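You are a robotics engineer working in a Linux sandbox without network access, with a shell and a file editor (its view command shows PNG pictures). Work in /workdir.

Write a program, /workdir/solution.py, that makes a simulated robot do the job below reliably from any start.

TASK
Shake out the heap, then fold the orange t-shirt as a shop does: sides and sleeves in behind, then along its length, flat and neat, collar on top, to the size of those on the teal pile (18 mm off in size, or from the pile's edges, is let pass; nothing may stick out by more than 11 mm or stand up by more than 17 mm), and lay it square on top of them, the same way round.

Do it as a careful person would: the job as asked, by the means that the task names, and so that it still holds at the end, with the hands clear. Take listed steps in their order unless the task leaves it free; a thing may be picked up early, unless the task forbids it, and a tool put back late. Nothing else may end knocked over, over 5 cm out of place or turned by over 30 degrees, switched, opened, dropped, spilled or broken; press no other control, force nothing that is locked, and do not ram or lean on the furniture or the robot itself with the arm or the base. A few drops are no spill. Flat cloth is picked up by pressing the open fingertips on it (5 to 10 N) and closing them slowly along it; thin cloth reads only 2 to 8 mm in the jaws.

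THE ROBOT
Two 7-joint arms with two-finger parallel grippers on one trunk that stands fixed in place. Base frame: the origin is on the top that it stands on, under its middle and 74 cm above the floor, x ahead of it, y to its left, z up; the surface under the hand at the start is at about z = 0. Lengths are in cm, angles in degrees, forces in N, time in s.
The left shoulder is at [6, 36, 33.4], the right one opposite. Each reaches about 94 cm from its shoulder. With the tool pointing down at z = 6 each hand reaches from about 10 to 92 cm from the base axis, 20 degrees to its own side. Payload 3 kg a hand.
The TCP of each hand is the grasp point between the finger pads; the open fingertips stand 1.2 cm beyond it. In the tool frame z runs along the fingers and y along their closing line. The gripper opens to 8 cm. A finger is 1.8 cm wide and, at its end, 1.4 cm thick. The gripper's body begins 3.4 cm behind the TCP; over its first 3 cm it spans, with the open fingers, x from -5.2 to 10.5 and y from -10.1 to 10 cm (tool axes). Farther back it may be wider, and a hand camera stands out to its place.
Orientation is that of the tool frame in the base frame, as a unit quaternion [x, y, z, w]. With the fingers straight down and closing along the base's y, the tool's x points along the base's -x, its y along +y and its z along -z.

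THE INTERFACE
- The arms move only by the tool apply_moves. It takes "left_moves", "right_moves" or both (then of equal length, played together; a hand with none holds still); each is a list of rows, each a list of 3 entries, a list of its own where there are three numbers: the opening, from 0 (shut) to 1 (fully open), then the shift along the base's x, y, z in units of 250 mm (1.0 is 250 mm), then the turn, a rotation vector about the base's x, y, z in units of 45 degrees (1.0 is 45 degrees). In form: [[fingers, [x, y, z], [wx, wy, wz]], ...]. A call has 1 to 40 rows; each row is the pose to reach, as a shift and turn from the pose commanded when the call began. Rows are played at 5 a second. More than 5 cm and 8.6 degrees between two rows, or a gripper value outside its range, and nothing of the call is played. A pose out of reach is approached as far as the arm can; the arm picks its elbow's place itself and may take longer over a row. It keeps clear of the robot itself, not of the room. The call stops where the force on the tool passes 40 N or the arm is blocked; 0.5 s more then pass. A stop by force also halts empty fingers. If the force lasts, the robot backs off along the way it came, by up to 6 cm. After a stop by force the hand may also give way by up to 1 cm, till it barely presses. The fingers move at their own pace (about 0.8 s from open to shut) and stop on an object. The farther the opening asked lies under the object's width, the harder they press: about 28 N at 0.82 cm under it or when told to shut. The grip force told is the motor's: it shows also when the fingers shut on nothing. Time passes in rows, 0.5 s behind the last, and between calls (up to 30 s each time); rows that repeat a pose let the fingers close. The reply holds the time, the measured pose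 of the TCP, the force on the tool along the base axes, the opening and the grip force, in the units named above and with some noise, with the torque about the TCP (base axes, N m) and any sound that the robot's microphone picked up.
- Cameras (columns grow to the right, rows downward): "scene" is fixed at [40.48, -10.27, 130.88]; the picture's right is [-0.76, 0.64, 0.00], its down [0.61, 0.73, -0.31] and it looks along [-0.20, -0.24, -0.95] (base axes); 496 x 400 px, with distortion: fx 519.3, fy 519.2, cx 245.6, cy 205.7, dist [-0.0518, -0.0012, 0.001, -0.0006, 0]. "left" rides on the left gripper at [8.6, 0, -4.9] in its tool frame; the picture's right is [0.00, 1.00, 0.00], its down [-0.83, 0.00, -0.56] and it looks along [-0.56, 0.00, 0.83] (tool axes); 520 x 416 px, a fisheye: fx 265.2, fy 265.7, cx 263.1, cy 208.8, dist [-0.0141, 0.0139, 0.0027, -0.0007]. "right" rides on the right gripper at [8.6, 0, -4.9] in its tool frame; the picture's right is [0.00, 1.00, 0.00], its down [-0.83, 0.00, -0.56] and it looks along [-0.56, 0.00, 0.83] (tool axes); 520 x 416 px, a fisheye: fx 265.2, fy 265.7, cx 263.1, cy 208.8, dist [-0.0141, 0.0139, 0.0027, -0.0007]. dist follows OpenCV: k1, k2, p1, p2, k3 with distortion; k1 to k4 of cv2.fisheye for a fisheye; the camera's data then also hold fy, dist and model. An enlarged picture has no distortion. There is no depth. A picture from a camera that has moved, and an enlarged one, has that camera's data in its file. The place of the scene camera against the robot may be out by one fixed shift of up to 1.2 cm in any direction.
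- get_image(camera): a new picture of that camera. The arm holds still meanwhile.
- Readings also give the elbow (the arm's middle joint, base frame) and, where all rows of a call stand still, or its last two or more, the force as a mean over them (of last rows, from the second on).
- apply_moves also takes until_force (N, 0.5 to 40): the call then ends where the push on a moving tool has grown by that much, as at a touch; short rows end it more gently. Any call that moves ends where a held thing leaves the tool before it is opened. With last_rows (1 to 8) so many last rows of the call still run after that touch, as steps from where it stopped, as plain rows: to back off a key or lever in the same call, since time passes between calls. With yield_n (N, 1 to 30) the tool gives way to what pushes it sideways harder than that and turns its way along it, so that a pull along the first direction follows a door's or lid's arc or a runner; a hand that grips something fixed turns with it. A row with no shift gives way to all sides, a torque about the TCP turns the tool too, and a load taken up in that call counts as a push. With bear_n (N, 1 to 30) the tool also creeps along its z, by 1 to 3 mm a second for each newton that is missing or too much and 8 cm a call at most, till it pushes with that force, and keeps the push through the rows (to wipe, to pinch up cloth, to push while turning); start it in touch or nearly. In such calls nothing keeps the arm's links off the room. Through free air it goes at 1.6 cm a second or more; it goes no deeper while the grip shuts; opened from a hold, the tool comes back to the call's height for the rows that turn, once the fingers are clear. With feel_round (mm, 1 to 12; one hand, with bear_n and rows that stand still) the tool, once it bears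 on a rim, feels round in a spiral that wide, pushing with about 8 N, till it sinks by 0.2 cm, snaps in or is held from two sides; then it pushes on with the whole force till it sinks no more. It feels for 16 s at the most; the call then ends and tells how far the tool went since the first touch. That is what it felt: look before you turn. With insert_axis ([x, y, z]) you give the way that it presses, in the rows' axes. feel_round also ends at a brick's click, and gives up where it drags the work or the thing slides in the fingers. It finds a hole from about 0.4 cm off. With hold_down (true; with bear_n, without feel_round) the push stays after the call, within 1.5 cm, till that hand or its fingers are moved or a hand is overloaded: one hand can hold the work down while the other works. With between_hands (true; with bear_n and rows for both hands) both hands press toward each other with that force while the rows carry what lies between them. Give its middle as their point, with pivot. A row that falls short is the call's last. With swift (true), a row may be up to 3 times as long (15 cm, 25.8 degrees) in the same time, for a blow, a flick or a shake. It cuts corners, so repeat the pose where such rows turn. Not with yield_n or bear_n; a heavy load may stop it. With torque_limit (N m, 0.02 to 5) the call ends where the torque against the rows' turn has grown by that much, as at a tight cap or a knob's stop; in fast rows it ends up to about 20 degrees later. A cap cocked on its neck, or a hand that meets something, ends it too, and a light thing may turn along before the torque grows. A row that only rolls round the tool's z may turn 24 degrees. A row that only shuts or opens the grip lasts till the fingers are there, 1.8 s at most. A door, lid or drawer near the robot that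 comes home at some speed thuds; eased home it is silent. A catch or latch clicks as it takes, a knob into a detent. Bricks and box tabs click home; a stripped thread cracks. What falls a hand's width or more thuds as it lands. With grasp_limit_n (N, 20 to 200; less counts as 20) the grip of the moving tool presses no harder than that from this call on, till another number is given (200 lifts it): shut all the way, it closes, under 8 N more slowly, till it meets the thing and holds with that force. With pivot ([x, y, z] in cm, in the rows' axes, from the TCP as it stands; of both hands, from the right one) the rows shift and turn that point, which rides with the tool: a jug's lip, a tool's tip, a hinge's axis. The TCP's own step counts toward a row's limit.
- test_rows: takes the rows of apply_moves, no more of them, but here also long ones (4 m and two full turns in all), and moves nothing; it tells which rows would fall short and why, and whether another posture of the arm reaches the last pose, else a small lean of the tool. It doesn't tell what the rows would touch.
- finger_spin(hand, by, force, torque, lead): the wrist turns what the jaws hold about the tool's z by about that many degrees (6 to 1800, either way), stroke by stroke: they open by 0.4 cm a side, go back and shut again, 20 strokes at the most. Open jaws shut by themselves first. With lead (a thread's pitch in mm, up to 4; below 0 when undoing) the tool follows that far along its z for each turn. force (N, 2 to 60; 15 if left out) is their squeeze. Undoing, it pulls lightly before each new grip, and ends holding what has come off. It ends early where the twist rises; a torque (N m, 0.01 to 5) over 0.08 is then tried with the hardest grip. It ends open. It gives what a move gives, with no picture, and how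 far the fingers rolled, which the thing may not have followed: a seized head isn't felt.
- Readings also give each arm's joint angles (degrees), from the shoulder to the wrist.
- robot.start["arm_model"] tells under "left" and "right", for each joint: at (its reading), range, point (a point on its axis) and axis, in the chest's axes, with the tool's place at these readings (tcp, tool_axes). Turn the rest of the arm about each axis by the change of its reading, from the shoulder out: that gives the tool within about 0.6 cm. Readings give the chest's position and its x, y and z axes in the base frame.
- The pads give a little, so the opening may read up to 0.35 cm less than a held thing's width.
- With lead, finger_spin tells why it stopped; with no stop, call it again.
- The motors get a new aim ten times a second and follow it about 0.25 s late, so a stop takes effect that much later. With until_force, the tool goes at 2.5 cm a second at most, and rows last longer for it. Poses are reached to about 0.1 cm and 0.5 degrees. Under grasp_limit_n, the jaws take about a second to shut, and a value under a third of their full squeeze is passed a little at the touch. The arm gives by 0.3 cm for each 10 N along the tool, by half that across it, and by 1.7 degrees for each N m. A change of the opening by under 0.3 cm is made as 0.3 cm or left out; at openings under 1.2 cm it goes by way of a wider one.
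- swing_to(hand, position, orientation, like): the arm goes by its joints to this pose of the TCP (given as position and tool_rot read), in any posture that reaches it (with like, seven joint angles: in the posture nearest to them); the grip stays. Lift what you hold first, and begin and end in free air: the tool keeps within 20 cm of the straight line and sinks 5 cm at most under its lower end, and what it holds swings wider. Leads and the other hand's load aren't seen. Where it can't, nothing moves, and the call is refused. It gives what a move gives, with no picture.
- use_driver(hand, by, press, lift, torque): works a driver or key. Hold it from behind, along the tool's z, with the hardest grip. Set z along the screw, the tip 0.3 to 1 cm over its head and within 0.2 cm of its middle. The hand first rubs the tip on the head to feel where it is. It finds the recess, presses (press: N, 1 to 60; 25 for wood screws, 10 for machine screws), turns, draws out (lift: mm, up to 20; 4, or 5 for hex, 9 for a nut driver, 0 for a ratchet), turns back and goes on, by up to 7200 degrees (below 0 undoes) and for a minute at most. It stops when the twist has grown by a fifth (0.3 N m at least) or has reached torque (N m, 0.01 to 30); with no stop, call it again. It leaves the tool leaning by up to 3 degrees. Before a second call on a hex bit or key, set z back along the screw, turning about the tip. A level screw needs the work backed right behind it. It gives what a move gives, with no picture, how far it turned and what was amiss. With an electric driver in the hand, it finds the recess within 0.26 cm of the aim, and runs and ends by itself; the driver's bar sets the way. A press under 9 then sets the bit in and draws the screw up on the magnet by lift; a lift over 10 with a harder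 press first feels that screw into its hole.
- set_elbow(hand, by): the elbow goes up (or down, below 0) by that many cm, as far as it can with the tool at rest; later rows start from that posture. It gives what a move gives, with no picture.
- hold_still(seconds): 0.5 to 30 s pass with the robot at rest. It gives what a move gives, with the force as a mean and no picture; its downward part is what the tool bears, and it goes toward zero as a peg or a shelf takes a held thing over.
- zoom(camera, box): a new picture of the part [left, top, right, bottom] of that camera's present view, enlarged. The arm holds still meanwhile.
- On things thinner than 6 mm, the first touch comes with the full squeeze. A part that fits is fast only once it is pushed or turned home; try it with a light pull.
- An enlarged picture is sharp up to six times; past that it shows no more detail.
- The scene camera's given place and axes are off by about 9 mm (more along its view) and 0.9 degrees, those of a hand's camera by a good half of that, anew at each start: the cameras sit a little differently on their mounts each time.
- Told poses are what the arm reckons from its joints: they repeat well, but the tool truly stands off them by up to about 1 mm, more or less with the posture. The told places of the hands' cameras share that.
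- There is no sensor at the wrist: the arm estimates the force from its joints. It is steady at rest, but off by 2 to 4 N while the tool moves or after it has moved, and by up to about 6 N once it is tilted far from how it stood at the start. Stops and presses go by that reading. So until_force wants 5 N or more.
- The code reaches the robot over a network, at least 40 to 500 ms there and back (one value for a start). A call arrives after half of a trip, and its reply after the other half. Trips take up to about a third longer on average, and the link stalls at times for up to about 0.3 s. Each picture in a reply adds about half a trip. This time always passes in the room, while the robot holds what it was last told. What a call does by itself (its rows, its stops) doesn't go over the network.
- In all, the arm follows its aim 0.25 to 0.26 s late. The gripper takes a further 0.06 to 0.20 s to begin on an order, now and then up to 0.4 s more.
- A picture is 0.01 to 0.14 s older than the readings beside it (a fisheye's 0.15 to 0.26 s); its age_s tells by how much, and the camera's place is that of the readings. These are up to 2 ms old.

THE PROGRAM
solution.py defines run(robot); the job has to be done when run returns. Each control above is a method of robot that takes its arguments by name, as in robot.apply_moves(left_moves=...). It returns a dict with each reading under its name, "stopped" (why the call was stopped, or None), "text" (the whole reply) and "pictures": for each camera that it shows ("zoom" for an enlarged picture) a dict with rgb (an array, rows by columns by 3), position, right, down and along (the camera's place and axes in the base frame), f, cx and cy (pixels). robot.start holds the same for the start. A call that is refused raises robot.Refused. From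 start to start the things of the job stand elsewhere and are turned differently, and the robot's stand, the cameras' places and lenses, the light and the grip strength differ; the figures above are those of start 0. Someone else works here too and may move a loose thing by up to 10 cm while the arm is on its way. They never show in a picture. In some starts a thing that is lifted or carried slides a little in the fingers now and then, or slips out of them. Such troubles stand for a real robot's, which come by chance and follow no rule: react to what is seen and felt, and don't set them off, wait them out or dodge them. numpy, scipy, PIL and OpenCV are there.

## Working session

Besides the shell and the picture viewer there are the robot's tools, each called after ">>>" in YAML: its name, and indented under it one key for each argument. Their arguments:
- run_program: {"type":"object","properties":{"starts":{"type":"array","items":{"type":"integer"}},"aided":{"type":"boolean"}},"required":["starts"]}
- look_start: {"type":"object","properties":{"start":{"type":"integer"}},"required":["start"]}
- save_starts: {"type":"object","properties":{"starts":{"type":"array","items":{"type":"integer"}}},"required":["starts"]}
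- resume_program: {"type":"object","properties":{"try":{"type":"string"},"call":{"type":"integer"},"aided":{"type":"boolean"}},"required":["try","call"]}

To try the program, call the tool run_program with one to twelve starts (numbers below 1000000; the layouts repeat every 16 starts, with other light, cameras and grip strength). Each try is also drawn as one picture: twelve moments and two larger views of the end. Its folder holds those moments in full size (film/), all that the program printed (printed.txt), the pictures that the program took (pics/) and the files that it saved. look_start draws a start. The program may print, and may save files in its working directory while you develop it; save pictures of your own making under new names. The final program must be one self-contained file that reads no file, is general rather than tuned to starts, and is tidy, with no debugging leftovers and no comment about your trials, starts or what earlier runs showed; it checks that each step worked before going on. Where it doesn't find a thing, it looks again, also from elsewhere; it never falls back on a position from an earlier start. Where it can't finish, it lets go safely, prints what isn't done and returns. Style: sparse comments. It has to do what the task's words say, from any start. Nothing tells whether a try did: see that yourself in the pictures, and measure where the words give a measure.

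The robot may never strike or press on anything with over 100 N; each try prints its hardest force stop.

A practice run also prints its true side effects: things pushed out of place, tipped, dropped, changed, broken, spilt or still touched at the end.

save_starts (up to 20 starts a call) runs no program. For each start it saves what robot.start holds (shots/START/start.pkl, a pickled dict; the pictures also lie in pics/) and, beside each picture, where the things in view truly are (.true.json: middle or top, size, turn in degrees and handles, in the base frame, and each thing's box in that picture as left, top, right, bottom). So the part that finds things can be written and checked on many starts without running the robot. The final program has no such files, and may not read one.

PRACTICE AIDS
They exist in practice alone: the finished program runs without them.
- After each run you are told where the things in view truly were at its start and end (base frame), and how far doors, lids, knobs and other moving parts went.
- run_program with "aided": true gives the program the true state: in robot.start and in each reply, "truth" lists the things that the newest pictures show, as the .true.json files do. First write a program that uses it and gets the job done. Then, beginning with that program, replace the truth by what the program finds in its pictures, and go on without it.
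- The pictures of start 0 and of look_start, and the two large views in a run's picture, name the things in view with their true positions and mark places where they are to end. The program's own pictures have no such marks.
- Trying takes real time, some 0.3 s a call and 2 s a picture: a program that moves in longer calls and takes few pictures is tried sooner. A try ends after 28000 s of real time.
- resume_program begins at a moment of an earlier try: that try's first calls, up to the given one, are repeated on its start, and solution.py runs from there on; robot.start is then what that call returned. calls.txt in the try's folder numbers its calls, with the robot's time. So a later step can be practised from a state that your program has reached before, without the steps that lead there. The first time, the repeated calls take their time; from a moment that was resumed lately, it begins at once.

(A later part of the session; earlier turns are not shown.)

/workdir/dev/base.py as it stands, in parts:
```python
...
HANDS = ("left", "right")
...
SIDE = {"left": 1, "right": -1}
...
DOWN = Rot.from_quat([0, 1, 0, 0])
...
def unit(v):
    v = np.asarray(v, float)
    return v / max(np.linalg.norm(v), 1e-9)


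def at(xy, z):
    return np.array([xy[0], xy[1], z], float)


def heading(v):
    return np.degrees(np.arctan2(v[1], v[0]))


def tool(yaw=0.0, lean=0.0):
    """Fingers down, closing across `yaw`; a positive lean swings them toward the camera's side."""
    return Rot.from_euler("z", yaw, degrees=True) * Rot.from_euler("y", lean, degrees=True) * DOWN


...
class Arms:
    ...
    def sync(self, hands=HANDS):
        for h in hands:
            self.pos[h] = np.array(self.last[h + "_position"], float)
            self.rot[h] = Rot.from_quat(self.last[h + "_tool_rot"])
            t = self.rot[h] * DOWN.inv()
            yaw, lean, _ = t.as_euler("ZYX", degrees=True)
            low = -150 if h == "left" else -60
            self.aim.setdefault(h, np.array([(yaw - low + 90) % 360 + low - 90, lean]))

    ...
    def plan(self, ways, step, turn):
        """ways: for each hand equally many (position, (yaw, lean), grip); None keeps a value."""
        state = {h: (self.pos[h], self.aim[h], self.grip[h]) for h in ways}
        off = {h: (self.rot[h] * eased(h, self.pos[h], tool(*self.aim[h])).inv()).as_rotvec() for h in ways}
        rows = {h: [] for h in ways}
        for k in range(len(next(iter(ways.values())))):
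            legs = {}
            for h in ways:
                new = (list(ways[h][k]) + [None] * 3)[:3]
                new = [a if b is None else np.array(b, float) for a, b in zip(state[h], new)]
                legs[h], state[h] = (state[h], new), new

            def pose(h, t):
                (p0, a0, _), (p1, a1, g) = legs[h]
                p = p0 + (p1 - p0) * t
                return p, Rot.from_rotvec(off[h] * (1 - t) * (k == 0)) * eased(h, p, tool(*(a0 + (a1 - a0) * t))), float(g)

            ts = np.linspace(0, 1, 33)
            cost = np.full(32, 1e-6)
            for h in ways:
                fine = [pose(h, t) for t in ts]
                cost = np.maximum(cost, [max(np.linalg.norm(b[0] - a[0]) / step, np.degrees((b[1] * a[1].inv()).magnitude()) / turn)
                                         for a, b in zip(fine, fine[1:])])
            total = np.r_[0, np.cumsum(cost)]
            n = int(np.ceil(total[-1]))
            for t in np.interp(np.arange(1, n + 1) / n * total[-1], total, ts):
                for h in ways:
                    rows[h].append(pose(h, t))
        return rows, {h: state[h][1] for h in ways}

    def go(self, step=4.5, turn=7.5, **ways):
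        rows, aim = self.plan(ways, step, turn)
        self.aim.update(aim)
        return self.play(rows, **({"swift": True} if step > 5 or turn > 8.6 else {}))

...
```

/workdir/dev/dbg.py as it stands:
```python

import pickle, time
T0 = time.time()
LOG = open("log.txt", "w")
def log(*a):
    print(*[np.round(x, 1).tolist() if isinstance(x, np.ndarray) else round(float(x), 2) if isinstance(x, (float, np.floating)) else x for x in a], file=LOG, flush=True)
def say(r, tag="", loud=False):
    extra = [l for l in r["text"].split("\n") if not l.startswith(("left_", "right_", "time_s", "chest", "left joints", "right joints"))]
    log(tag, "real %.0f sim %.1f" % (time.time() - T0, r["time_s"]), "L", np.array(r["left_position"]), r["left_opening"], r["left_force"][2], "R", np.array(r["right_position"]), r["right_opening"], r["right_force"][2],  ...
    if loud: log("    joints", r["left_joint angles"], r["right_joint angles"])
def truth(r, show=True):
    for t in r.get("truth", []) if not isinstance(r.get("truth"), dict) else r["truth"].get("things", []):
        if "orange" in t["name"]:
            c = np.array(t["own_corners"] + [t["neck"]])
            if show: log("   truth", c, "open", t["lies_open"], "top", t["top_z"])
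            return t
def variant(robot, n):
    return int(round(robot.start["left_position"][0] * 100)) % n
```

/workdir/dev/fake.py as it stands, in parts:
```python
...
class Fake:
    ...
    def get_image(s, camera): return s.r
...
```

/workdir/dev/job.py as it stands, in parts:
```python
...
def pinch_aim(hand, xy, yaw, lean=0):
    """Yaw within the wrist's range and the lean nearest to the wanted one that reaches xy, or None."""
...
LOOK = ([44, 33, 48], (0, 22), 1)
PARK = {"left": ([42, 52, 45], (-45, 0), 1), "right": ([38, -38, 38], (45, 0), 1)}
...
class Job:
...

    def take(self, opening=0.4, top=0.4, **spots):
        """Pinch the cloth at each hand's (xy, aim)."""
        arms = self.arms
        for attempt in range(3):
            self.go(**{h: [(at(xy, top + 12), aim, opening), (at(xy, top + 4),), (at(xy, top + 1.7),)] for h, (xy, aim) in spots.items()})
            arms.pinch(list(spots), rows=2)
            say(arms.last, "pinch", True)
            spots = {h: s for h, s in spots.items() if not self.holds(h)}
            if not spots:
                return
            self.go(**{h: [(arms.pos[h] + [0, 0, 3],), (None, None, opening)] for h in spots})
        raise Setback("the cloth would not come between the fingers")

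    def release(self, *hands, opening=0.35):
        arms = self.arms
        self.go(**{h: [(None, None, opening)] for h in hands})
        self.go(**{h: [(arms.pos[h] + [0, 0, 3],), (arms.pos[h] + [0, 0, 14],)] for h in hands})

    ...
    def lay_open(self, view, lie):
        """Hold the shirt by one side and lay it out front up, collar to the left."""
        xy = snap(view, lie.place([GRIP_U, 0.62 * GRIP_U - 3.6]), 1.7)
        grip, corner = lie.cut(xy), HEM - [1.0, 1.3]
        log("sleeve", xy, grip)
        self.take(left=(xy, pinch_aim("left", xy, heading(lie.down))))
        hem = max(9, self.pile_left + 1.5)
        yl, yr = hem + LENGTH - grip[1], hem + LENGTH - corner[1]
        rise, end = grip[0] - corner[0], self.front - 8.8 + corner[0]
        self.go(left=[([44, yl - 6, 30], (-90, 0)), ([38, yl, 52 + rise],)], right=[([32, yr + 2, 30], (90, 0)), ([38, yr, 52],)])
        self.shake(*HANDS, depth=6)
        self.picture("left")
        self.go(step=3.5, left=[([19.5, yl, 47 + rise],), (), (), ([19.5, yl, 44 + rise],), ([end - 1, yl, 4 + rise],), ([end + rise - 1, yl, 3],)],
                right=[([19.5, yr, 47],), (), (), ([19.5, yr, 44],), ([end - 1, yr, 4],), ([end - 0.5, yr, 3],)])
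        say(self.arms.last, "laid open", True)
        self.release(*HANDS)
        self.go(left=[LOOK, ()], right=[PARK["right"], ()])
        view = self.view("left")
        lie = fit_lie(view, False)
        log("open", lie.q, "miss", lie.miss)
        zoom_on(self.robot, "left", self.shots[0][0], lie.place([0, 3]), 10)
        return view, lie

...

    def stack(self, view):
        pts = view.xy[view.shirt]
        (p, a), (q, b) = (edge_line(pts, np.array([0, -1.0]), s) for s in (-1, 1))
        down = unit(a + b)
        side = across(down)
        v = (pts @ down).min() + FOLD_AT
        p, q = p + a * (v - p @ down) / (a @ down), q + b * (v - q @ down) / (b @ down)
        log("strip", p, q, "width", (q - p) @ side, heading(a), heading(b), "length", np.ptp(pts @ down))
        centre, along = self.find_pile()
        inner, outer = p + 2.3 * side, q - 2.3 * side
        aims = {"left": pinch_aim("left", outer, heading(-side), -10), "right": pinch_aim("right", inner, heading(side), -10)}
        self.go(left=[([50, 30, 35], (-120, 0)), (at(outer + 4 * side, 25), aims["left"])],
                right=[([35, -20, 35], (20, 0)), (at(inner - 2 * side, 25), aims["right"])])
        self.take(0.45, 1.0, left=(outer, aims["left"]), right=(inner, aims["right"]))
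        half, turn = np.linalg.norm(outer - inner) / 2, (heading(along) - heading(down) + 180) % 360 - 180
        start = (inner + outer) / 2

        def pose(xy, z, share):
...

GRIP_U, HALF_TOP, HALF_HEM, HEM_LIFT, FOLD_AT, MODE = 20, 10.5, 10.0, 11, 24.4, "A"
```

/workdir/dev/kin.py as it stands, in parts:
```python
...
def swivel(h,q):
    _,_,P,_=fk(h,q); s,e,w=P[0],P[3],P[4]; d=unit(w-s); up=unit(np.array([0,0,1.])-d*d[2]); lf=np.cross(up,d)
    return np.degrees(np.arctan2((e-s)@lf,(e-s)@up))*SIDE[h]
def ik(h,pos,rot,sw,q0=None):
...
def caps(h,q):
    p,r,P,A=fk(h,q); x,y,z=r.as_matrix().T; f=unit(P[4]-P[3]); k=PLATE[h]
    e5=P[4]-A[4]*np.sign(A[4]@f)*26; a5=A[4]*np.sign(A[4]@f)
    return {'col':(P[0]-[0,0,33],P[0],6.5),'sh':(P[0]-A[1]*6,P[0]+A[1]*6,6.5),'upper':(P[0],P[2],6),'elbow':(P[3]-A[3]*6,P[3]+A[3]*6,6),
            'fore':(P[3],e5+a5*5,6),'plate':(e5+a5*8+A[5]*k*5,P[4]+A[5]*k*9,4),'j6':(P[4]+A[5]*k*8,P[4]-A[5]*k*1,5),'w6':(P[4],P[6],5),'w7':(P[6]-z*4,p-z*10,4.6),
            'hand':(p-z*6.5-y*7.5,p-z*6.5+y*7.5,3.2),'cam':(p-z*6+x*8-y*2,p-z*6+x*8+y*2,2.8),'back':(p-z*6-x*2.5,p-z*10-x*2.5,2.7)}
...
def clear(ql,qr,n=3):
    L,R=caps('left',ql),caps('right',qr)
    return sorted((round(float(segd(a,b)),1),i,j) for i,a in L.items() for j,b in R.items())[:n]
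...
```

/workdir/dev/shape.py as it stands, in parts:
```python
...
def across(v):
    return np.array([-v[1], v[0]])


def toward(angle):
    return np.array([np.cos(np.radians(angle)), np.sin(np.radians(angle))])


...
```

View /workdir/runs/011_start0/film.png

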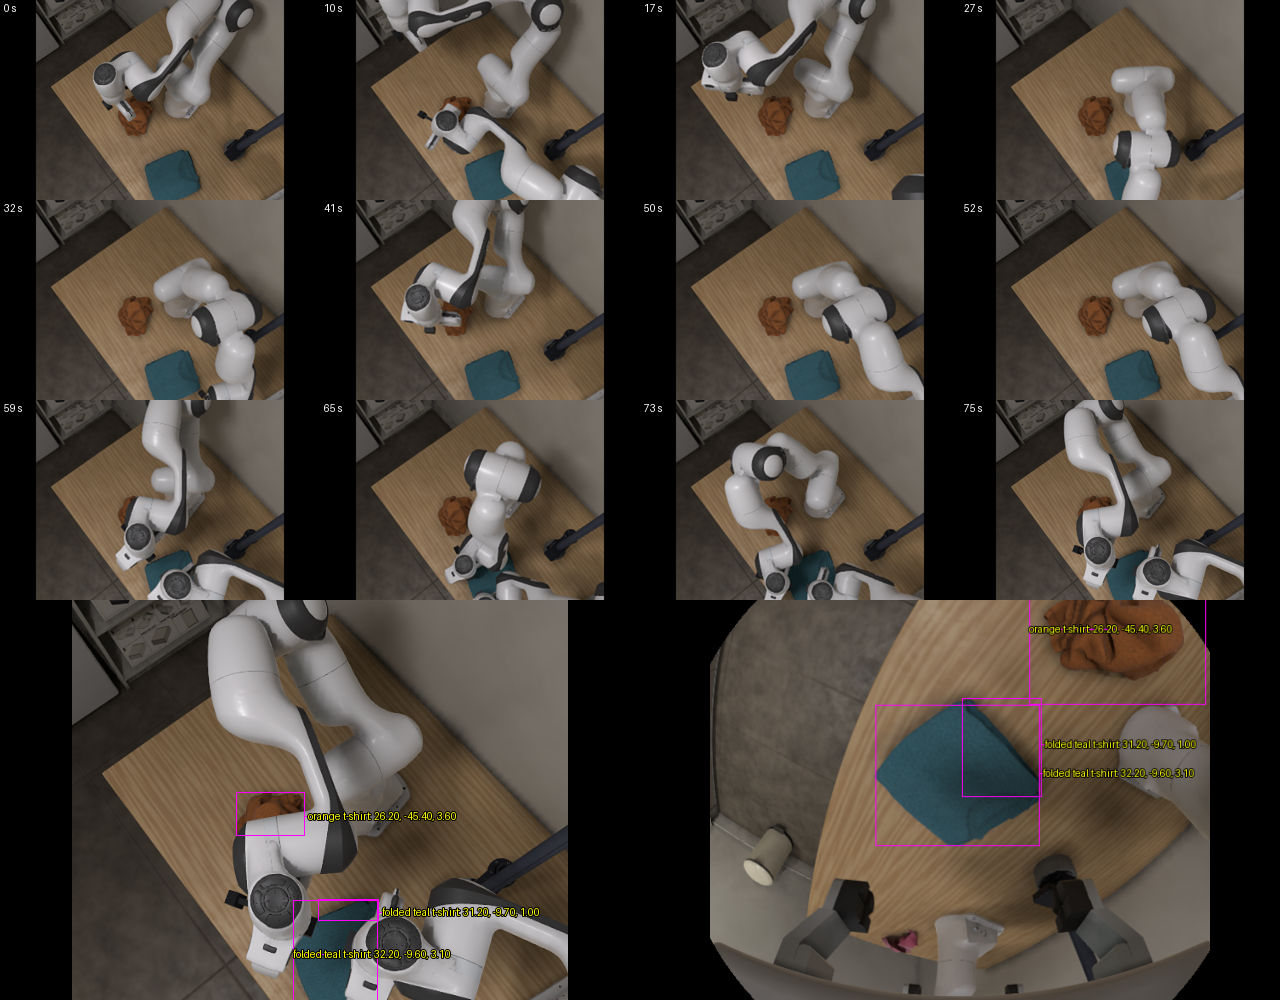

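```bash
cd /workdir; sed -i "s/^PLATE=.*/PLATE={'left':-1,'right':1}/" dev/kin.py; cat > /tmp/s1.py <<'EOF'
import sys; sys.path.insert(0,'/workdir/dev')
from kin import *
import itertools
Ls={};Rs={}
for yaw,lean in((-180,-12),(-180,0),(0,15),(0,28)):
  for sw in(-30,0,30,55,80):
    q,c=ik('left',np.array([45.3,33,1.5]),tool(yaw,lean),sw)
    if c<.05: Ls[yaw,lean,sw]=q
for yaw,lean in((0,-12),(0,0),(180,15),(180,28)):
  for sw in(-20,10,40,70):
    q,c=ik('right',np.array([28.8,33,1.5]),tool(yaw,lean),sw)
    if c<.05: Rs[yaw,lean,sw]=q
res=sorted(((clear(a,b),k,j) for k,a in Ls.items() for j,b in Rs.items()),key=lambda r:-r[0][0][0])
for r in res[:14]: print(r)
print()
for r in res:
    if r[1][:2]==(-180,-12) and r[2][:2]==(0,-12) and r[2][2] in (10,40): print(r)
for k,q in Ls.items(): print(k,q.round().tolist())
for k,q in Rs.items(): print(k,q.round().tolist())
EOF
time python /tmp/s1.py
```

```text
([(5.4, 'col', 'w7'), (5.5, 'col', 'j6'), (5.9, 'back', 'cam')], (-180, -12, 30), (180, 28, 10))
([(5.4, 'col', 'w7'), (5.9, 'back', 'cam'), (6.0, 'w6', 'cam')], (-180, -12, 30), (180, 28, 40))
([(5.4, 'col', 'w7'), (5.9, 'back', 'cam'), (6.0, 'w6', 'cam')], (-180, -12, 30), (180, 28, 70))
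([(5.4, 'col', 'w7'), (5.5, 'col', 'j6'), (5.9, 'back', 'cam')], (-180, -12, 55), (180, 28, 10))
([(5.4, 'col', 'w7'), (5.9, 'back', 'cam'), (6.3, 'w6', 'cam')], (-180, -12, 55), (180, 28, 40))
([(5.4, 'col', 'w7'), (5.9, 'back', 'cam'), (6.3, 'col', 'j6')], (-180, -12, 55), (180, 28, 70))
([(5.4, 'col', 'w7'), (5.5, 'col', 'j6'), (5.9, 'back', 'cam')], (-180, -12, 80), (180, 28, 10))
([(5.4, 'col', 'w7'), (5.9, 'back', 'cam'), (6.3, 'w6', 'cam')], (-180, -12, 80), (180, 28, 40))
([(5.4, 'col', 'w7'), (5.9, 'back', 'cam'), (6.3, 'col', 'j6')], (-180, -12, 80), (180, 28, 70))
([(5.3, 'w6', 'cam'), (5.4, 'col', 'w7'), (5.5, 'col', 'j6')], (-180, -12, 0), (180, 28, 10))
([(5.3, 'w6', 'cam'), (5.4, 'col', 'w7'), (5.9, 'back', 'cam')], (-180, -12, 0), (180, 28, 40))
([(5.3, 'w6', 'cam'), (5.4, 'col', 'w7'), (5.9, 'back', 'cam')], (-180, -12, 0), (180, 28, 70))
([(4.5, 'col', 'cam'), (4.8, 'j6', 'j6'), (5.1, 'col', 'j6')], (-180, -12, 0), (0, -12, 10))
([(4.5, 'col', 'cam'), (4.9, 'j6', 'w6'), (5.0, 'j6', 'j6')], (-180, -12, 30), (0, -12, 10))

([(4.5, 'col', 'cam'), (4.8, 'j6', 'j6'), (5.1, 'col', 'j6')], (-180, -12, 0), (0, -12, 10))
([(4.5, 'col', 'cam'), (4.9, 'j6', 'w6'), (5.0, 'j6', 'j6')], (-180, -12, 30), (0, -12, 10))
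([(4.5, 'col', 'cam'), (5.1, 'col', 'j6'), (5.5, 'col', 'plate')], (-180, -12, 55), (0, -12, 10))
([(4.5, 'col', 'cam'), (4.7, 'j6', 'j6'), (4.7, 'plate', 'j6')], (-180, -12, 55), (0, -12, 40))
([(4.5, 'col', 'cam'), (5.1, 'col', 'j6'), (5.5, 'col', 'plate')], (-180, -12, 80), (0, -12, 10))
([(4.5, 'col', 'cam'), (5.1, 'j6', 'j6'), (5.1, 'j6', 'w6')], (-180, -12, 80), (0, -12, 40))
([(3.2, 'j6', 'j6'), (3.3, 'plate', 'j6'), (3.7, 'j6', 'w6')], (-180, -12, 30), (0, -12, 40))
([(3.0, 'j6', 'j6'), (3.9, 'plate', 'j6'), (4.0, 'j6', 'w6')], (-180, -12, 0), (0, -12, 40))
(-180, -12, 0) [4.0, 22.0, 0.0, 147.0, 2.0, 23.0, -178.0]
(-180, -12, 30) [-57.0, 39.0, 51.0, 142.0, -55.0, 39.0, -138.0]
(-180, -12, 55) [-74.0, 60.0, 65.0, 140.0, -75.0, 59.0, -128.0]
(-180, -12, 80) [-83.0, 84.0, 73.0, 139.0, -89.0, 81.0, -125.0]
(-180, 0, 0) [4.0, 21.0, 0.0, 154.0, -0.0, 5.0, -176.0]
(-180, 0, 30) [-60.0, 38.0, 50.0, 146.0, -78.0, 29.0, -122.0]
(-180, 0, 55) [-78.0, 60.0, 65.0, 145.0, -91.0, 51.0, -119.0]
(-180, 0, 80) [-88.0, 83.0, 71.0, 146.0, -102.0, 73.0, -121.0]
(0, 15, -30) [63.0, 39.0, -50.0, 141.0, 53.0, 43.0, -33.0]
(0, 15, 0) [4.0, 23.0, 0.0, 145.0, 2.0, 28.0, 2.0]
(0, 15, 30) [-55.0, 39.0, 50.0, 141.0, -51.0, 41.0, 39.0]
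(0, 15, 55) [-72.0, 61.0, 65.0, 138.0, -72.0, 61.0, 50.0]
(0, 15, 80) [-81.0, 84.0, 73.0, 138.0, -86.0, 83.0, 54.0]
(0, 28, -30) [56.0, 41.0, -48.0, 133.0, 41.0, 57.0, -26.0]
(0, 28, 0) [4.0, 27.0, 0.0, 135.0, 2.0, 46.0, 2.0]
(0, 28, 30) [-49.0, 41.0, 48.0, 133.0, -37.0, 55.0, 30.0]
(0, 28, 55) [-66.0, 62.0, 64.0, 130.0, -59.0, 72.0, 44.0]
(0, 28, 80) [-75.0, 85.0, 74.0, 129.0, -74.0, 91.0, 51.0]
(0, -12, -20) [92.0, 59.0, -23.0, 82.0, 12.0, 40.0, 71.0]
(0, -12, 10) [64.0, 57.0, 12.0, 81.0, -32.0, 43.0, 94.0]
(0, -12, 40) [43.0, 67.0, 43.0, 78.0, -65.0, 57.0, 106.0]
(0, -12, 70) [31.0, 84.0, 69.0, 77.0, -91.0, 74.0, 109.0]
(0, 0, -20) [89.0, 60.0, -23.0, 77.0, 27.0, 48.0, 58.0]
(0, 0, 10) [63.0, 58.0, 12.0, 78.0, -14.0, 46.0, 79.0]
(0, 0, 40) [41.0, 68.0, 43.0, 75.0, -50.0, 56.0, 95.0]
(0, 0, 70) [30.0, 85.0, 68.0, 73.0, -78.0, 71.0, 101.0]
(180, 15, -20) [92.0, 59.0, -23.0, 83.0, 8.0, 38.0, -106.0]
(180, 15, 10) [65.0, 57.0, 12.0, 81.0, -36.0, 44.0, -83.0]
(180, 15, 40) [43.0, 67.0, 43.0, 78.0, -68.0, 58.0, -72.0]
(180, 15, 70) [32.0, 84.0, 69.0, 77.0, -94.0, 75.0, -69.0]
(180, 28, -20) [94.0, 59.0, -23.0, 84.0, -14.0, 36.0, -86.0]
(180, 28, 10) [67.0, 57.0, 12.0, 81.0, -54.0, 47.0, -68.0]
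(180, 28, 40) [46.0, 67.0, 43.0, 79.0, -82.0, 64.0, -62.0]
(180, 28, 70) [34.0, 84.0, 68.0, 80.0, -106.0, 81.0, -63.0]
real	0m24.665s
user	0m24.634s
sys	0m0.120s
```

```bash
cd /workdir; cat > /tmp/s2.py <<'EOF'
import sys; sys.path.insert(0,'/workdir/dev')
from kin import *
for l,r,tl,yaw,lean in [([51.7,13.9,2.3,139.1,-0.9,27.1,-4.2],[128.2,-39.6,-110.3,143.6,-64.8,41.5,-50.5],[37.0,-2.6,8.6],121,0),([80.5,17.8,-30.3,144.1,37.0,19.8,-68.6],[-56.9,62.1,75.3,146.0,-83.5,54.8,-11.8],[39.5,2.8,7.3],95,-5)]:
    for h,q in(('left',l),('right',r)):
        print(h,{k:(v[0].round().tolist(),v[1].round().tolist()) for k,v in caps(h,q).items() if k in('fore','plate','j6','w6','w7')})
    print(clear(l,r,8))
    q,c=ik('left',np.array(tl),tool(yaw-180,lean),swivel('left',l),l); print(q.round(),c,clear(q,r,6))
EOF
python /tmp/s2.py; grep -n -A3 "lay" runs/011_start3/log.txt | cut -c1-260 | head -30
```

```text
left {'fore': ([15.0, 24.0, 62.0], [24.0, 11.0, 50.0]), 'plate': ([21.0, 7.0, 48.0], [22.0, -2.0, 32.0]), 'j6': ([23.0, -1.0, 32.0], [31.0, 4.0, 32.0]), 'w6': ([30.0, 3.0, 32.0], [35.0, -4.0, 21.0]), 'w7': ([35.0, -4.0, 25.0], [35.0, -4.0, 21.0])}
right {'fore': ([26.0, -49.0, 56.0], [38.0, -38.0, 45.0]), 'plate': ([34.0, -34.0, 43.0], [34.0, -22.0, 29.0]), 'j6': ([35.0, -22.0, 29.0], [43.0, -25.0, 29.0]), 'w6': ([42.0, -25.0, 29.0], [45.0, -17.0, 19.0]), 'w7': ([45.0, -17.0, 23.0], [45.0, -17.0, 19.0])}
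[(6.1, 'back', 'back'), (6.2, 'back', 'w6'), (6.4, 'w6', 'back'), (6.6, 'back', 'w7'), (6.6, 'w6', 'w6'), (6.8, 'w6', 'w7'), (6.8, 'w7', 'back'), (6.9, 'w7', 'w6')]
[ 49.  18.   2. 138.  -1.  24.  -7.] 0.00024303356903752327 [(5.8, 'back', 'back'), (6.0, 'back', 'w6'), (6.0, 'w6', 'back'), (6.2, 'w6', 'w6'), (6.4, 'back', 'w7'), (6.4, 'w7', 'back')]
left {'fore': ([13.0, 20.0, 61.0], [23.0, 11.0, 48.0]), 'plate': ([23.0, 6.0, 46.0], [27.0, -1.0, 29.0]), 'j6': ([28.0, -0.0, 29.0], [30.0, 8.0, 29.0]), 'w6': ([30.0, 7.0, 29.0], [38.0, 4.0, 18.0]), 'w7': ([38.0, 4.0, 22.0], [38.0, 4.0, 18.0])}
right {'fore': ([28.0, -56.0, 46.0], [38.0, -41.0, 38.0]), 'plate': ([34.0, -38.0, 37.0], [31.0, -23.0, 27.0]), 'j6': ([32.0, -23.0, 27.0], [41.0, -24.0, 27.0]), 'w6': ([40.0, -24.0, 27.0], [41.0, -14.0, 17.0]), 'w7': ([41.0, -14.0, 21.0], [41.0, -14.0, 17.0])}
[(6.8, 'back', 'back'), (7.5, 'back', 'w6'), (7.7, 'w6', 'back'), (7.9, 'back', 'w7'), (7.9, 'w6', 'w6'), (8.1, 'w7', 'back'), (8.3, 'w6', 'w7'), (8.3, 'w7', 'w6')]
[ 76.  20. -27. 142.  38.  19. -70.] 0.0007969847367712424 [(6.7, 'back', 'back'), (7.5, 'back', 'w6'), (7.5, 'w6', 'back'), (7.8, 'w6', 'w6'), (7.9, 'back', 'w7'), (7.9, 'w7', 'back')]
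32:lay (32.2, -9.6) 72 FAIL real 58 sim 57.4 L [40.1, 25.2, 31.2] 7.96 -3.5 R [27.2, 24.5, 28.2] 8.01 -0.5  ['left hand out of reach, approached as far as the arm can: row 3 (row 3: the arm would meet the other arm; short by 0.5 cm and 1.0 degrees)', 'right ha
33-    joints [-24.7, -34.2, 36.4, 146.7, 24.3, 73.3, -167.2] [23.3, 26.8, 56.4, 104.3, -36.0, 60.6, 81.0]
34-SHORT real 60 sim 58.3 L [40.0, 24.4, 31.4] 7.96 -1.5 R [27.4, 23.6, 28.4] 8.01 0.0  ['left hand out of reach, approached as far as the arm can: row 1 (row 1: the arm would meet the other arm; short by 2.0 cm and 4.0 degrees)', 'right hand out of reach, app
35-    joints [-24.4, -34.4, 37.0, 146.5, 25.1, 73.4, -164.8] [21.1, 25.1, 57.4, 106.5, -35.0, 59.4, 79.3]
--
44:lay (29.1, -6.9) 117 FAIL real 62 sim 60.0 L [40.0, 24.4, 31.3] 7.96 -1.5 R [27.4, 23.6, 28.4] 8.01 0.1 stopped in row 1 (left hand): the arm was blocked (arm near the other arm); the commanded pose is now the measured one ['left hand out of reach, approach
45-    joints [-24.4, -34.4, 37.0, 146.5, 25.1, 73.4, -164.8] [21.2, 25.1, 57.4, 106.5, -35.0, 59.4, 79.4]
46-SHORT real 64 sim 60.9 L [40.0, 24.4, 31.3] 7.96 -1.4 R [27.4, 23.6, 28.4] 8.01 0.6 stopped in row 1 (left hand): the arm was blocked (arm near the other arm); the commanded pose is now the measured one ['left hand out of reach, approached as far as the arm
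47-    joints [-24.3, -34.3, 36.9, 146.5, 25.0, 73.4, -164.8] [21.3, 25.1, 57.3, 106.5, -35.0, 59.4, 79.4]
--
56:lay (31, -14.9) 82 FAIL real 71 sim 66.9 L [37.8, 19.0, 31.6] 7.96 -2.2 R [26.8, 20.3, 28.6] 8.01 -0.3  ['right hand out of reach, approached as far as the arm can: row 1 (row 1: the arm would meet the other arm; short by 1.1 cm and 2.0 degrees)', 'stops so
57-    joints [-38.4, -50.9, 53.4, 145.3, 43.3, 84.7, -160.8] [131.6, 18.3, -63.7, 116.0, 11.5, 49.9, 43.8]
58-SHORT real 72 sim 67.8 L [37.7, 18.2, 31.7] 7.96 -0.6 R [26.9, 19.3, 28.8] 8.01 0.7  ['left hand out of reach, approached as far as the arm can: row 1 (row 1: the arm would meet the other arm; short by 1.9 cm and 4.0 degrees)', 'right hand out of reach, app
59-    joints [-38.1, -51.1, 53.8, 144.9, 44.1, 84.9, -158.6] [133.3, 15.8, -65.3, 118.2, 9.1, 49.0, 43.8]
```

```bash
cd /workdir; grep -v "^SHORT\|truth" runs/011_start3/log.txt | sed -n '19,48p' | cut -c1-420 | awk '!/joints/ || !s[$0]++' | sed 's/out of reach, approached as far as the arm can//g; s/the arm would meet the other arm/MEET/g'; tail -12 runs/011_start0/calls.txt | cut -c1-250
```

```text
up ok real 40 sim 40.5 L [43.9, 32.9, 48.0] 7.96 -1.5 R [38.0, -37.9, 38.0] 8.01 0.5  
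    joints [11.8, -17.0, -6.8, 112.6, 0.2, 106.5, 5.5] [2.8, -43.9, -4.9, 150.5, -4.0, 73.4, -44.6]
{'left': (np.float64(-180.00000000000003), -10), 'right': (np.float64(0.0), -10)}
midabove ok real 47 sim 48.1 L [49.0, 32.9, 25.0] 7.96 0.0 R [26.8, 33.0, 25.1] 8.01 -1.0  
    joints [40.5, -10.3, -36.2, 139.3, -6.0, 59.0, -171.3] [42.9, 42.9, 45.4, 80.6, -41.6, 70.3, 95.3]
mid ok real 50 sim 51.0 L [44.9, 32.9, 2.0] 7.96 -0.1 R [28.8, 33.0, 2.1] 8.01 0.1  
    joints [34.6, 23.2, -24.4, 147.7, 29.3, 23.6, -197.2] [47.4, 63.1, 35.4, 78.1, -53.2, 53.3, 101.0]
    joints [6.1, -20.3, -1.8, 141.8, 0.0, 68.1, -175.7] [42.0, 43.1, 46.4, 77.1, -41.4, 73.3, 92.6]
carry (32.2, -9.6) 72 FAIL real 55 sim 54.2 L [44.9, 33.0, 31.0] 7.96 -4.8 R [28.8, 33.1, 27.5] 8.01 -0.3  ['right hand : row 7 (row 7: MEET; short by 3.6 cm and 0.0 degrees)']
    joints [-24.7, -34.2, 36.4, 146.7, 24.3, 73.3, -167.2] [23.3, 26.8, 56.4, 104.3, -36.0, 60.6, 81.0]
lay (32.2, -9.6) 72 FAIL real 58 sim 57.4 L [40.1, 25.2, 31.2] 7.96 -3.5 R [27.2, 24.5, 28.2] 8.01 -0.5  ['left hand : row 3 (row 3: MEET; short by 0.5 cm and 1.0 degrees)', 'right hand : row 3 (row 3: MEET; short by 3.7 cm and 6.0 degrees)']
    joints [-24.4, -34.4, 37.0, 146.5, 25.1, 73.4, -164.8] [21.1, 25.1, 57.4, 106.5, -35.0, 59.4, 79.3]
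up FAIL real 60 sim 58.3 L [40.0, 24.4, 31.4] 7.96 -1.5 R [27.4, 23.6, 28.4] 8.01 0.0  ['left hand : row 1 (row 1: MEET; short by 2.0 cm and 4.0 degrees)', 'right hand : row 1 (row 1: MEET; short by 3.4 cm and 5.0 degrees)']
    joints [-24.4, -34.4, 37.0, 146.5, 25.1, 73.4, -164.8] [21.2, 25.1, 57.4, 106.5, -35.0, 59.4, 79.4]
carry (29.1, -6.9) 117 FAIL real 61 sim 59.1 L [40.0, 24.4, 31.3] 7.96 -1.5 R [27.4, 23.6, 28.4] 8.01 -0.1 stopped in row 1 (left hand): the arm was blocked (arm near the other arm); the commanded pose is now the measured one ['left hand : row 1 (row 1: MEET; short by 1.1 cm and 4.0 degrees)', 'right hand out of reach, approached as far as the 
lay (29.1, -6.9) 117 FAIL real 62 sim 60.0 L [40.0, 24.4, 31.3] 7.96 -1.5 R [27.4, 23.6, 28.4] 8.01 0.1 stopped in row 1 (left hand): the arm was blocked (arm near the other arm); the commanded pose is now the measured one ['left hand : row 1 (row 1: MEET; short by 1.9 cm and 5.0 degrees)', 'right hand out of reach, approached as far as the arm
    joints [-24.3, -34.3, 36.9, 146.5, 25.0, 73.4, -164.8] [21.3, 25.1, 57.3, 106.5, -35.0, 59.4, 79.4]
up FAIL real 64 sim 60.9 L [40.0, 24.4, 31.3] 7.96 -1.4 R [27.4, 23.6, 28.4] 8.01 0.6 stopped in row 1 (left hand): the arm was blocked (arm near the other arm); the commanded pose is now the measured one ['left hand : row 1 (row 1: MEET; short by 1.1 cm and 4.0 degrees)', 'right hand : row 1 (row 1
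    joints [-41.2, -47.2, 53.0, 144.3, 39.8, 82.4, -167.7] [21.0, 24.9, 57.4, 106.7, -34.9, 59.3, 79.3]
carry (31, -14.9) 82 FAIL real 66 sim 62.4 L [39.5, 21.5, 31.6] 7.96 -2.4 R [27.4, 23.4, 28.3] 8.01 0.7  ['right hand : row 1 (row 1: MEET; short by 4.2 cm and 6.0 degrees)', 'stops so far: 3']
    joints [-38.4, -50.9, 53.4, 145.3, 43.3, 84.7, -160.8] [131.6, 18.3, -63.7, 116.0, 11.5, 49.9, 43.8]
lay (31, -14.9) 82 FAIL real 71 sim 66.9 L [37.8, 19.0, 31.6] 7.96 -2.2 R [26.8, 20.3, 28.6] 8.01 -0.3  ['right hand : row 1 (row 1: MEET; short by 1.1 cm and 2.0 degrees)', 'stops so far: 3']
12 50.0 s apply_moves
13 51.7 s apply_moves
14 51.9 s get_image
15 52.9 s apply_moves
16 54.8 s apply_moves
17 58.8 s apply_moves
18 59.9 s apply_moves
19 65.1 s apply_moves
20 67.2 s apply_moves
21 69.2 s apply_moves
22 73.1 s apply_moves
23 75.0 s apply_moves
```

```bash
cd /workdir; python - <<'EOF'
s=open('dev/base.py').read()
s=s.replace('''def tool(yaw=0.0, lean=0.0):
    """Fingers down, closing across `yaw`; a positive lean swings them toward the camera's side."""
    return Rot.from_euler("z", yaw, degrees=True) * Rot.from_euler("y", lean, degrees=True) * DOWN''','''def tool(yaw=0.0, lean=0.0, roll=0.0):
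    """Fingers down, closing across `yaw`; lean swings them toward the camera's side, roll to the left."""
    return Rot.from_euler("ZXY", [yaw, roll, lean], degrees=True) * DOWN''')
s=s.replace('''            yaw, lean, _ = t.as_euler("ZYX", degrees=True)
''','''            yaw, roll, lean = t.as_euler("ZXY", degrees=True)
''').replace("+ low - 90, lean]))","+ low - 90, lean, roll]))")
s=s.replace('''                new = [a if b is None else np.array(b, float) for a, b in zip(state[h], new)]
''','''                new = [a if b is None else np.array(b, float) for a, b in zip(state[h], new)]
                new[1] = np.r_[new[1], 0][:3]
''')
open('dev/base.py','w').write(s)
s=open('dev/job.py').read()
a=s.index('        inner, outer = p + 2.3'); b=s.index('        self.release(*HANDS)\n        self.go(left=[([45, 20, 35]')
s=s[:a]+'''        inner, outer = p + INSET * side, q - INSET * side
        spots = self.reach_middle(inner, outer)
        self.take(0.45, 1.0, 5, **spots)
        self.lay_on_pile(inner, outer, centre, along)
'''+s[b:]
s=s.replace('''    def stack(self, view):''','''    def reach_middle(self, inner, outer):
        side = unit(outer - inner)
        aims = {"left": pinch_aim("left", outer, heading(-side), -12), "right": pinch_aim("right", inner, heading(side), -12)}
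        self.go(left=[([50, 30, 35], (-120, 0)), (at(outer + 3 * side, 14), aims["left"])],
                right=[([35, -20, 30], (20, 0)), (at(inner - 10 * across(side), 12), aims["right"])])
        return {"left": (outer, aims["left"]), "right": (inner, aims["right"])}

    def lay_on_pile(self, inner, outer, centre, along):
        """Lift the shirt by its cross fold and lay it on the pile, free ends first."""
        start, half = (inner + outer) / 2, np.linalg.norm(outer - inner) / 2
        first, last = heading(outer - inner), heading(along) + 90

        def ways(*poses):
            return {h: [(at(xy + SIDE[h] * half * toward(yaw), z), (yaw - 90 - 90 * SIDE[h], -12, -SIDE[h] * roll)) for xy, z, yaw, roll in poses]
                    for h in HANDS}

        top, far = 4.1, centre + along * 12.2
        over, clear, turning = far - along * 22.5, start + [3, -10], far - along * 10
        carry = [(start + [0.5, -1], 8, first, 0), (start + [3, -7], 19, first + 8, 0), (clear, 32, first + 20, 0)]
        carry += [(clear + (turning - clear) * t, 33.5, first + 20 + (last - first - 20) * t, ROLL * t) for t in (0.25, 0.5, 0.75, 1)]
        self.go(step=2.5, turn=6, **ways(*carry, *[(over, top + 28, last, ROLL)] * 6))
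        say(self.arms.last, "over", True)
        self.robot.get_image(camera="scene")
        self.go(step=2, **ways((over, top + 25.5, last, ROLL), (far - 2 * along, top + 4, last, ROLL), (far - 0.5 * along, top + 2.8, last, ROLL)))
        say(self.arms.last, "stacked", True)

    def stack(self, view):''')
s=s.replace("def take(self, opening=0.4, top=0.4, **spots):","def take(self, opening=0.4, top=0.4, above=12, **spots):").replace("at(xy, top + 12), aim","at(xy, top + above), aim")
s=s.replace("GRIP_U, HALF_TOP, HALF_HEM, HEM_LIFT, FOLD_AT, MODE = 20, 10.5, 10.0, 11, 24.4, \"A\"","GRIP_U, HALF_TOP, HALF_HEM, HEM_LIFT, FOLD_AT, MODE, INSET, ROLL = 20, 10.5, 10.0, 11, 24.4, \"A\", 2.3, 25")
open('dev/job.py','w').write(s)
EOF
cat > dev/dry.py <<'EOF'

PILES = [((32.2,-9.6),72),((28.8,-6.2),95),((33.7,-15.7),91),((29.1,-6.9),117),((27.8,-6.1),111),((29.6,-9.3),78),((31,-14.9),82),((32.9,-14.5),70),((32.2,-14.9),121),((27,-16),95),((32,-5.3),70),((35,-5),120)]
def run(robot):
    J = Job(robot); A = J.arms
    k = variant(robot, 3)
    for c, yaw in PILES[k::3]:
        try:
            J.go(left=[LOOK], right=[PARK["right"]])
            J.go(left=[([38, -8, 42], (0, 25), 1), ()], right=[([30, -60, 40], (20, 0)), ()])
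            inner, outer = np.array([28.8, 33.]), np.array([45., 33.])
            spots = J.reach_middle(inner, outer)
            J.go(**{h: [(at(xy, 6), aim), (at(xy, 2),)] for h, (xy, aim) in spots.items()}); say(A.last, "mid", True)
            J.lay_on_pile(inner, outer, np.array(c), toward(yaw - 90))
            J.release(*HANDS)
            print(c, yaw, "ok")
        except Setback as e:
            print(c, yaw, "FAIL")
        A.go(left=[(A.pos["left"] + [5, 10, 5],), ([45, 20, 35], (-45, 0))], right=[(A.pos["right"] + [0, -10, 5],), ([35, -50, 35], (45, 0))])
EOF
cd dev; cat base.py shape.py dbg.py job.py dry.py > ../solution.py; cd /tmp/w; python -c "
import sys; sys.path.insert(0,'/workdir/dev')
import fake, runpy
ns=runpy.run_path('/workdir/solution.py')
ns['run'](fake.Fake(0))
"
```

```text
(33.7, -15.7) 91 ok
(29.6, -9.3) 78 ok
(32.2, -14.9) 121 ok
(35, -5) 120 ok
```

>>> run_program:
  starts: [0,1,3]
  aided: true

```text
start 0: the program ran to its end; ended at 108 s after 32 calls; force stops 0; side effects: none; picture: runs/012_start0/film.png
truly, at the start (base frame, cm): orange t-shirt middle [26.2, -45.4, 3.6], its own corners (two of the hem, then the upper outer ends) [[26.6, -38.1, 0.3], [28.3, -46.6, 2.0], [16.1, -47.0, 0.1], [33.9, -40.0, 0.1]], the middle of its top edge [21.4, -54.7, 0.3], 17% lying open; folded teal t-shirt middle [32.2, -9.6, 3.1], turned 72.0 degrees; folded teal t-shirt middle [31.2, -9.7, 1.0], turned 69.0 degrees
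truly, at the end (base frame, cm): orange t-shirt middle [26.2, -45.4, 3.6], its own corners (two of the hem, then the upper outer ends) [[26.6, -38.1, 0.3], [28.3, -46.6, 2.0], [16.1, -47.0, 0.1], [33.9, -40.0, 0.1]], the middle of its top edge [21.4, -54.7, 0.3], 17% lying open
(33.7, -15.7) 91 ok
(29.6, -9.3) 78 ok
(32.2, -14.9) 121 FAIL
(35, -5) 120 FAIL

start 1: the program ran to its end; ended at 97 s after 26 calls; force stops 0; side effects: none; picture: runs/012_start1/film.png
truly, at the start (base frame, cm): orange t-shirt middle [26.2, -45.4, 3.6], its own corners (two of the hem, then the upper outer ends) [[26.6, -38.1, 0.3], [28.3, -46.6, 2.0], [16.1, -47.0, 0.1], [33.9, -40.0, 0.1]], the middle of its top edge [21.4, -54.7, 0.3], 17% lying open; folded teal t-shirt middle [32.4, -6.4, 3.1], turned 115.0 degrees; folded teal t-shirt middle [31.6, -7.3, 1.0], turned 112.0 degrees
truly, at the end (base frame, cm): orange t-shirt middle [26.2, -45.4, 3.6], its own corners (two of the hem, then the upper outer ends) [[26.6, -38.1, 0.3], [28.3, -46.6, 2.0], [16.1, -47.0, 0.1], [33.9, -40.0, 0.1]], the middle of its top edge [21.4, -54.7, 0.3], 17% lying open; folded teal t-shirt middle [32.6, -6.2, 3.1], turned 114.0 degrees
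(28.8, -6.2) 95 FAIL
(27.8, -6.1) 111 ok
(32.9, -14.5) 70 FAIL
(32, -5.3) 70 FAIL

start 3: the program ran to its end; ended at 131 s after 38 calls; force stops 0; side effects: none; picture: runs/012_start3/film.png
truly, at the start (base frame, cm): orange t-shirt middle [26.2, -45.4, 3.6], its own corners (two of the hem, then the upper outer ends) [[26.6, -38.1, 0.3], [28.3, -46.6, 2.0], [16.1, -47.0, 0.1], [33.9, -40.0, 0.1]], the middle of its top edge [21.4, -54.7, 0.3], 17% lying open; folded teal t-shirt middle [33.7, -15.7, 3.1], turned 91.0 degrees; folded teal t-shirt middle [32.9, -16.2, 1.0], turned 88.0 degrees
truly, at the end (base frame, cm): orange t-shirt middle [26.2, -45.4, 3.6], its own corners (two of the hem, then the upper outer ends) [[26.6, -38.1, 0.3], [28.3, -46.6, 2.0], [16.1, -47.0, 0.1], [33.9, -40.0, 0.1]], the middle of its top edge [21.4, -54.7, 0.3], 17% lying open
(32.2, -9.6) 72 FAIL
(29.1, -6.9) 117 ok
(31, -14.9) 82 ok
(27, -16) 95 ok
```

```bash
cd /workdir; cat > dev/show.sh <<'EOF'
#!/bin/bash
# usage: show.sh RUN [grep-pattern]
for d in /workdir/runs/$1_start*; do echo "== $(basename $d)"; grep -E "${2:-.}" $d/log.txt | sed 's/out of reach, approached as far as the arm can//g; s/the arm would meet the other arm/MEET/g; s/real [0-9]* //; s/, /,/g' | cut -c1-${3:-260}; done
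EOF
chmod +x dev/show.sh; dev/show.sh 012 "SHORT|joints" | head -70
```

```text
== 012_start0
    joints [27.8,22.5,-19.4,146.9,22.1,25.2,-192.1] [62.1,56.7,14.5,80.5,-34.4,44.7,94.9]
    joints [51.2,-11.4,7.9,134.5,32.8,62.9,-44.3] [32.7,-53.5,-14.1,163.0,9.9,87.3,-64.4]
    joints [42.5,34.8,-0.4,109.7,34.0,51.1,-69.6] [37.9,20.9,-24.7,136.1,32.4,52.6,-101.7]
    joints [30.0,23.0,-21.3,146.4,23.7,26.2,-193.3] [53.8,59.6,26.1,79.4,-46.7,49.1,100.0]
    joints [53.6,-22.7,1.6,144.3,27.8,70.8,-56.3] [31.1,-55.8,8.2,165.3,30.9,84.7,-45.8]
    joints [45.3,31.5,-3.9,115.0,30.9,54.2,-80.5] [22.6,12.3,-2.8,148.7,38.2,41.0,-89.3]
SHORT sim 83.2 L [45.3,33.0,7.0] 7.97 1.4 R [28.9,33.0,6.0] 8.0 0.7  ['left hand : row 3 (row 3: MEET; short by 1.1 cm and 0.0 degrees)']
    joints [33.4,13.7,-26.9,148.4,14.2,32.2,-186.5] [-88.3,-53.6,157.2,83.8,9.5,43.0,71.0]
SHORT sim 102.5 L [45.0,33.0,5.2] 7.97 0.9 R [28.8,33.0,2.0] 8.0 0.3  ['left hand : row 4 (row 4: MEET; short by 3.1 cm and 0.0 degrees)']
    joints [34.4,17.2,-26.8,148.1,18.8,29.9,-189.2] [-89.9,-57.7,159.3,82.3,8.8,39.6,72.5]
== 012_start1
SHORT sim 15.7 L [45.4,33.1,7.0] 8.0 -2.8 R [28.8,33.0,6.0] 8.0 1.3  ['left hand : row 3 (row 3: MEET; short by 1.1 cm and 0.0 degrees)']
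    joints [36.8,14.2,-30.0,148.2,15.6,32.4,-187.0] [-86.7,-53.9,155.3,84.2,11.8,42.6,70.1]
    joints [26.1,22.3,-17.9,146.9,21.1,25.1,-191.6] [-89.1,-58.2,158.3,81.8,10.1,40.2,71.6]
    joints [48.4,-33.7,18.7,154.6,44.5,55.2,-27.0] [-85.6,70.7,129.2,158.5,-19.9,88.3,-32.1]
    joints [35.6,15.1,5.1,145.1,53.7,32.7,-75.2] [-39.4,57.1,67.5,129.2,-42.8,60.7,-47.9]
SHORT sim 71.8 L [45.0,33.0,5.1] 8.0 -1.8 R [28.8,33.1,1.9] 7.97 1.3  ['left hand : row 4 (row 4: MEET; short by 3.1 cm and 0.0 degrees)']
    joints [33.2,17.1,-25.7,148.2,19.1,29.8,-190.1] [-88.5,-58.5,157.4,81.8,11.5,40.3,70.9]
SHORT sim 92.2 L [45.0,33.0,5.1] 8.0 -1.1 R [28.7,33.0,2.1] 7.97 0.7  ['left hand : row 4 (row 4: MEET; short by 3.1 cm and 0.0 degrees)']
    joints [34.2,17.2,-26.5,148.2,18.6,29.7,-189.2] [-86.7,-58.5,155.4,82.5,13.9,40.1,69.6]
== 012_start3
SHORT sim 15.5 L [45.3,33.0,7.0] 8.01 -2.6 R [28.8,33.1,6.1] 8.01 0.6  ['left hand : row 3 (row 3: MEET; short by 1.1 cm and 0.0 degrees)']
    joints [40.9,14.8,-33.6,148.3,18.2,32.5,-189.2] [-88.1,-53.5,157.0,84.0,9.9,42.6,71.1]
    joints [29.8,22.8,-21.1,146.5,23.1,26.1,-192.7] [-89.1,-58.0,158.3,82.1,10.2,40.4,71.6]
    joints [51.0,-29.8,17.4,152.7,44.2,49.6,-20.9] [-85.4,68.8,127.2,154.8,-21.9,92.5,-40.3]
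    joints [38.9,14.8,2.3,145.7,60.1,31.7,-74.6] [-36.1,59.0,67.1,124.3,-43.8,65.8,-52.7]
    joints [29.6,23.0,-21.0,146.2,23.1,26.4,-192.7] [-89.7,-57.9,158.9,82.0,9.2,40.1,72.2]
    joints [54.7,-13.6,4.0,136.2,30.9,67.2,-51.5] [-103.0,81.6,133.6,166.6,-17.1,89.3,-10.6]
    joints [46.1,35.9,-2.6,107.3,32.5,55.3,-74.7] [-74.4,61.6,72.1,143.6,-52.4,57.7,-34.4]
    joints [32.1,23.3,-23.0,146.4,25.0,26.4,-194.0] [-89.2,-58.1,158.4,81.9,9.9,40.1,71.9]
    joints [60.0,-16.5,8.5,140.6,36.5,56.2,-34.9] [-103.8,86.1,133.4,166.4,-16.3,100.6,-20.6]
    joints [48.7,27.5,-0.9,123.1,42.6,43.1,-69.6] [-72.7,66.1,74.5,143.9,-57.3,65.5,-38.5]
```

```bash
cd /workdir; cat > /tmp/s3.py <<'EOF'
import sys; sys.path.insert(0,'/workdir/dev')
from kin import *
for h,p,a,sws in(('left',[48,33,16],(-180,-12),(30,45)),('right',[30,15,14],(0,-12),(10,20)),('left',[44,33,48],(0,22),(0,15)),('right',[38,-38,38],(45,0),(0,)),('right',[40,-30,35],(45,0),(0,))):
    for sw in sws:
        q,c=ik(h,np.array(p,float),tool(*a),sw); print(h,p,sw,q.round().astype(int).tolist(),round(c,3))
for l,r in(([33.4,13.7,-26.9,148.4,14.2,32.2,-186.5],[-88.3,-53.6,157.2,83.8,9.5,43.0,71.0]),([29.8,22.8,-21.1,146.5,23.1,26.1,-192.7],[-89.1,-58.0,158.3,82.1,10.2,40.4,71.6]),([27.8,22.5,-19.4,146.9,22.1,25.2,-192.1],[62.1,56.7,14.5,80.5,-34.4,44.7,94.9])):
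    print(swivel('left',l),swivel('right',r),clear(l,r,4))
EOF
python /tmp/s3.py
```

```text
left [48, 33, 16] 30 [-84, 30, 86, 142, -36, 56, -150] 0.002
left [48, 33, 16] 45 [-84, 45, 88, 140, -49, 65, -140] 0.002
right [30, 15, 14] 10 [37, 21, 29, 126, -37, 36, 94] 0.0
right [30, 15, 14] 20 [19, 27, 48, 125, -49, 42, 102] 0.001
left [44, 33, 48] 0 [4, -17, 0, 113, 1, 106, 4] 0.0
left [44, 33, 48] 15 [42, -21, -32, 112, -6, 107, 13] 0.0
right [38, -38, 38] 0 [-4, -44, 0, 151, 0, 73, -49] 0.0
right [40, -30, 35] 0 [10, -38, 0, 151, 0, 66, -35] 0.0
-6.206093977566014 -18.3094612574036 [(0.6, 'col', 'j6'), (0.7, 'col', 'plate'), (3.0, 'sh', 'plate'), (3.5, 'sh', 'j6')]
-8.303563413833967 -18.595270734887084 [(0.6, 'col', 'j6'), (0.7, 'col', 'plate'), (4.1, 'sh', 'plate'), (4.4, 'col', 'cam')]
-7.570052571089418 12.264168310060453 [(4.5, 'col', 'cam'), (5.3, 'col', 'j6'), (5.7, 'j6', 'j6'), (5.8, 'col', 'plate')]
```

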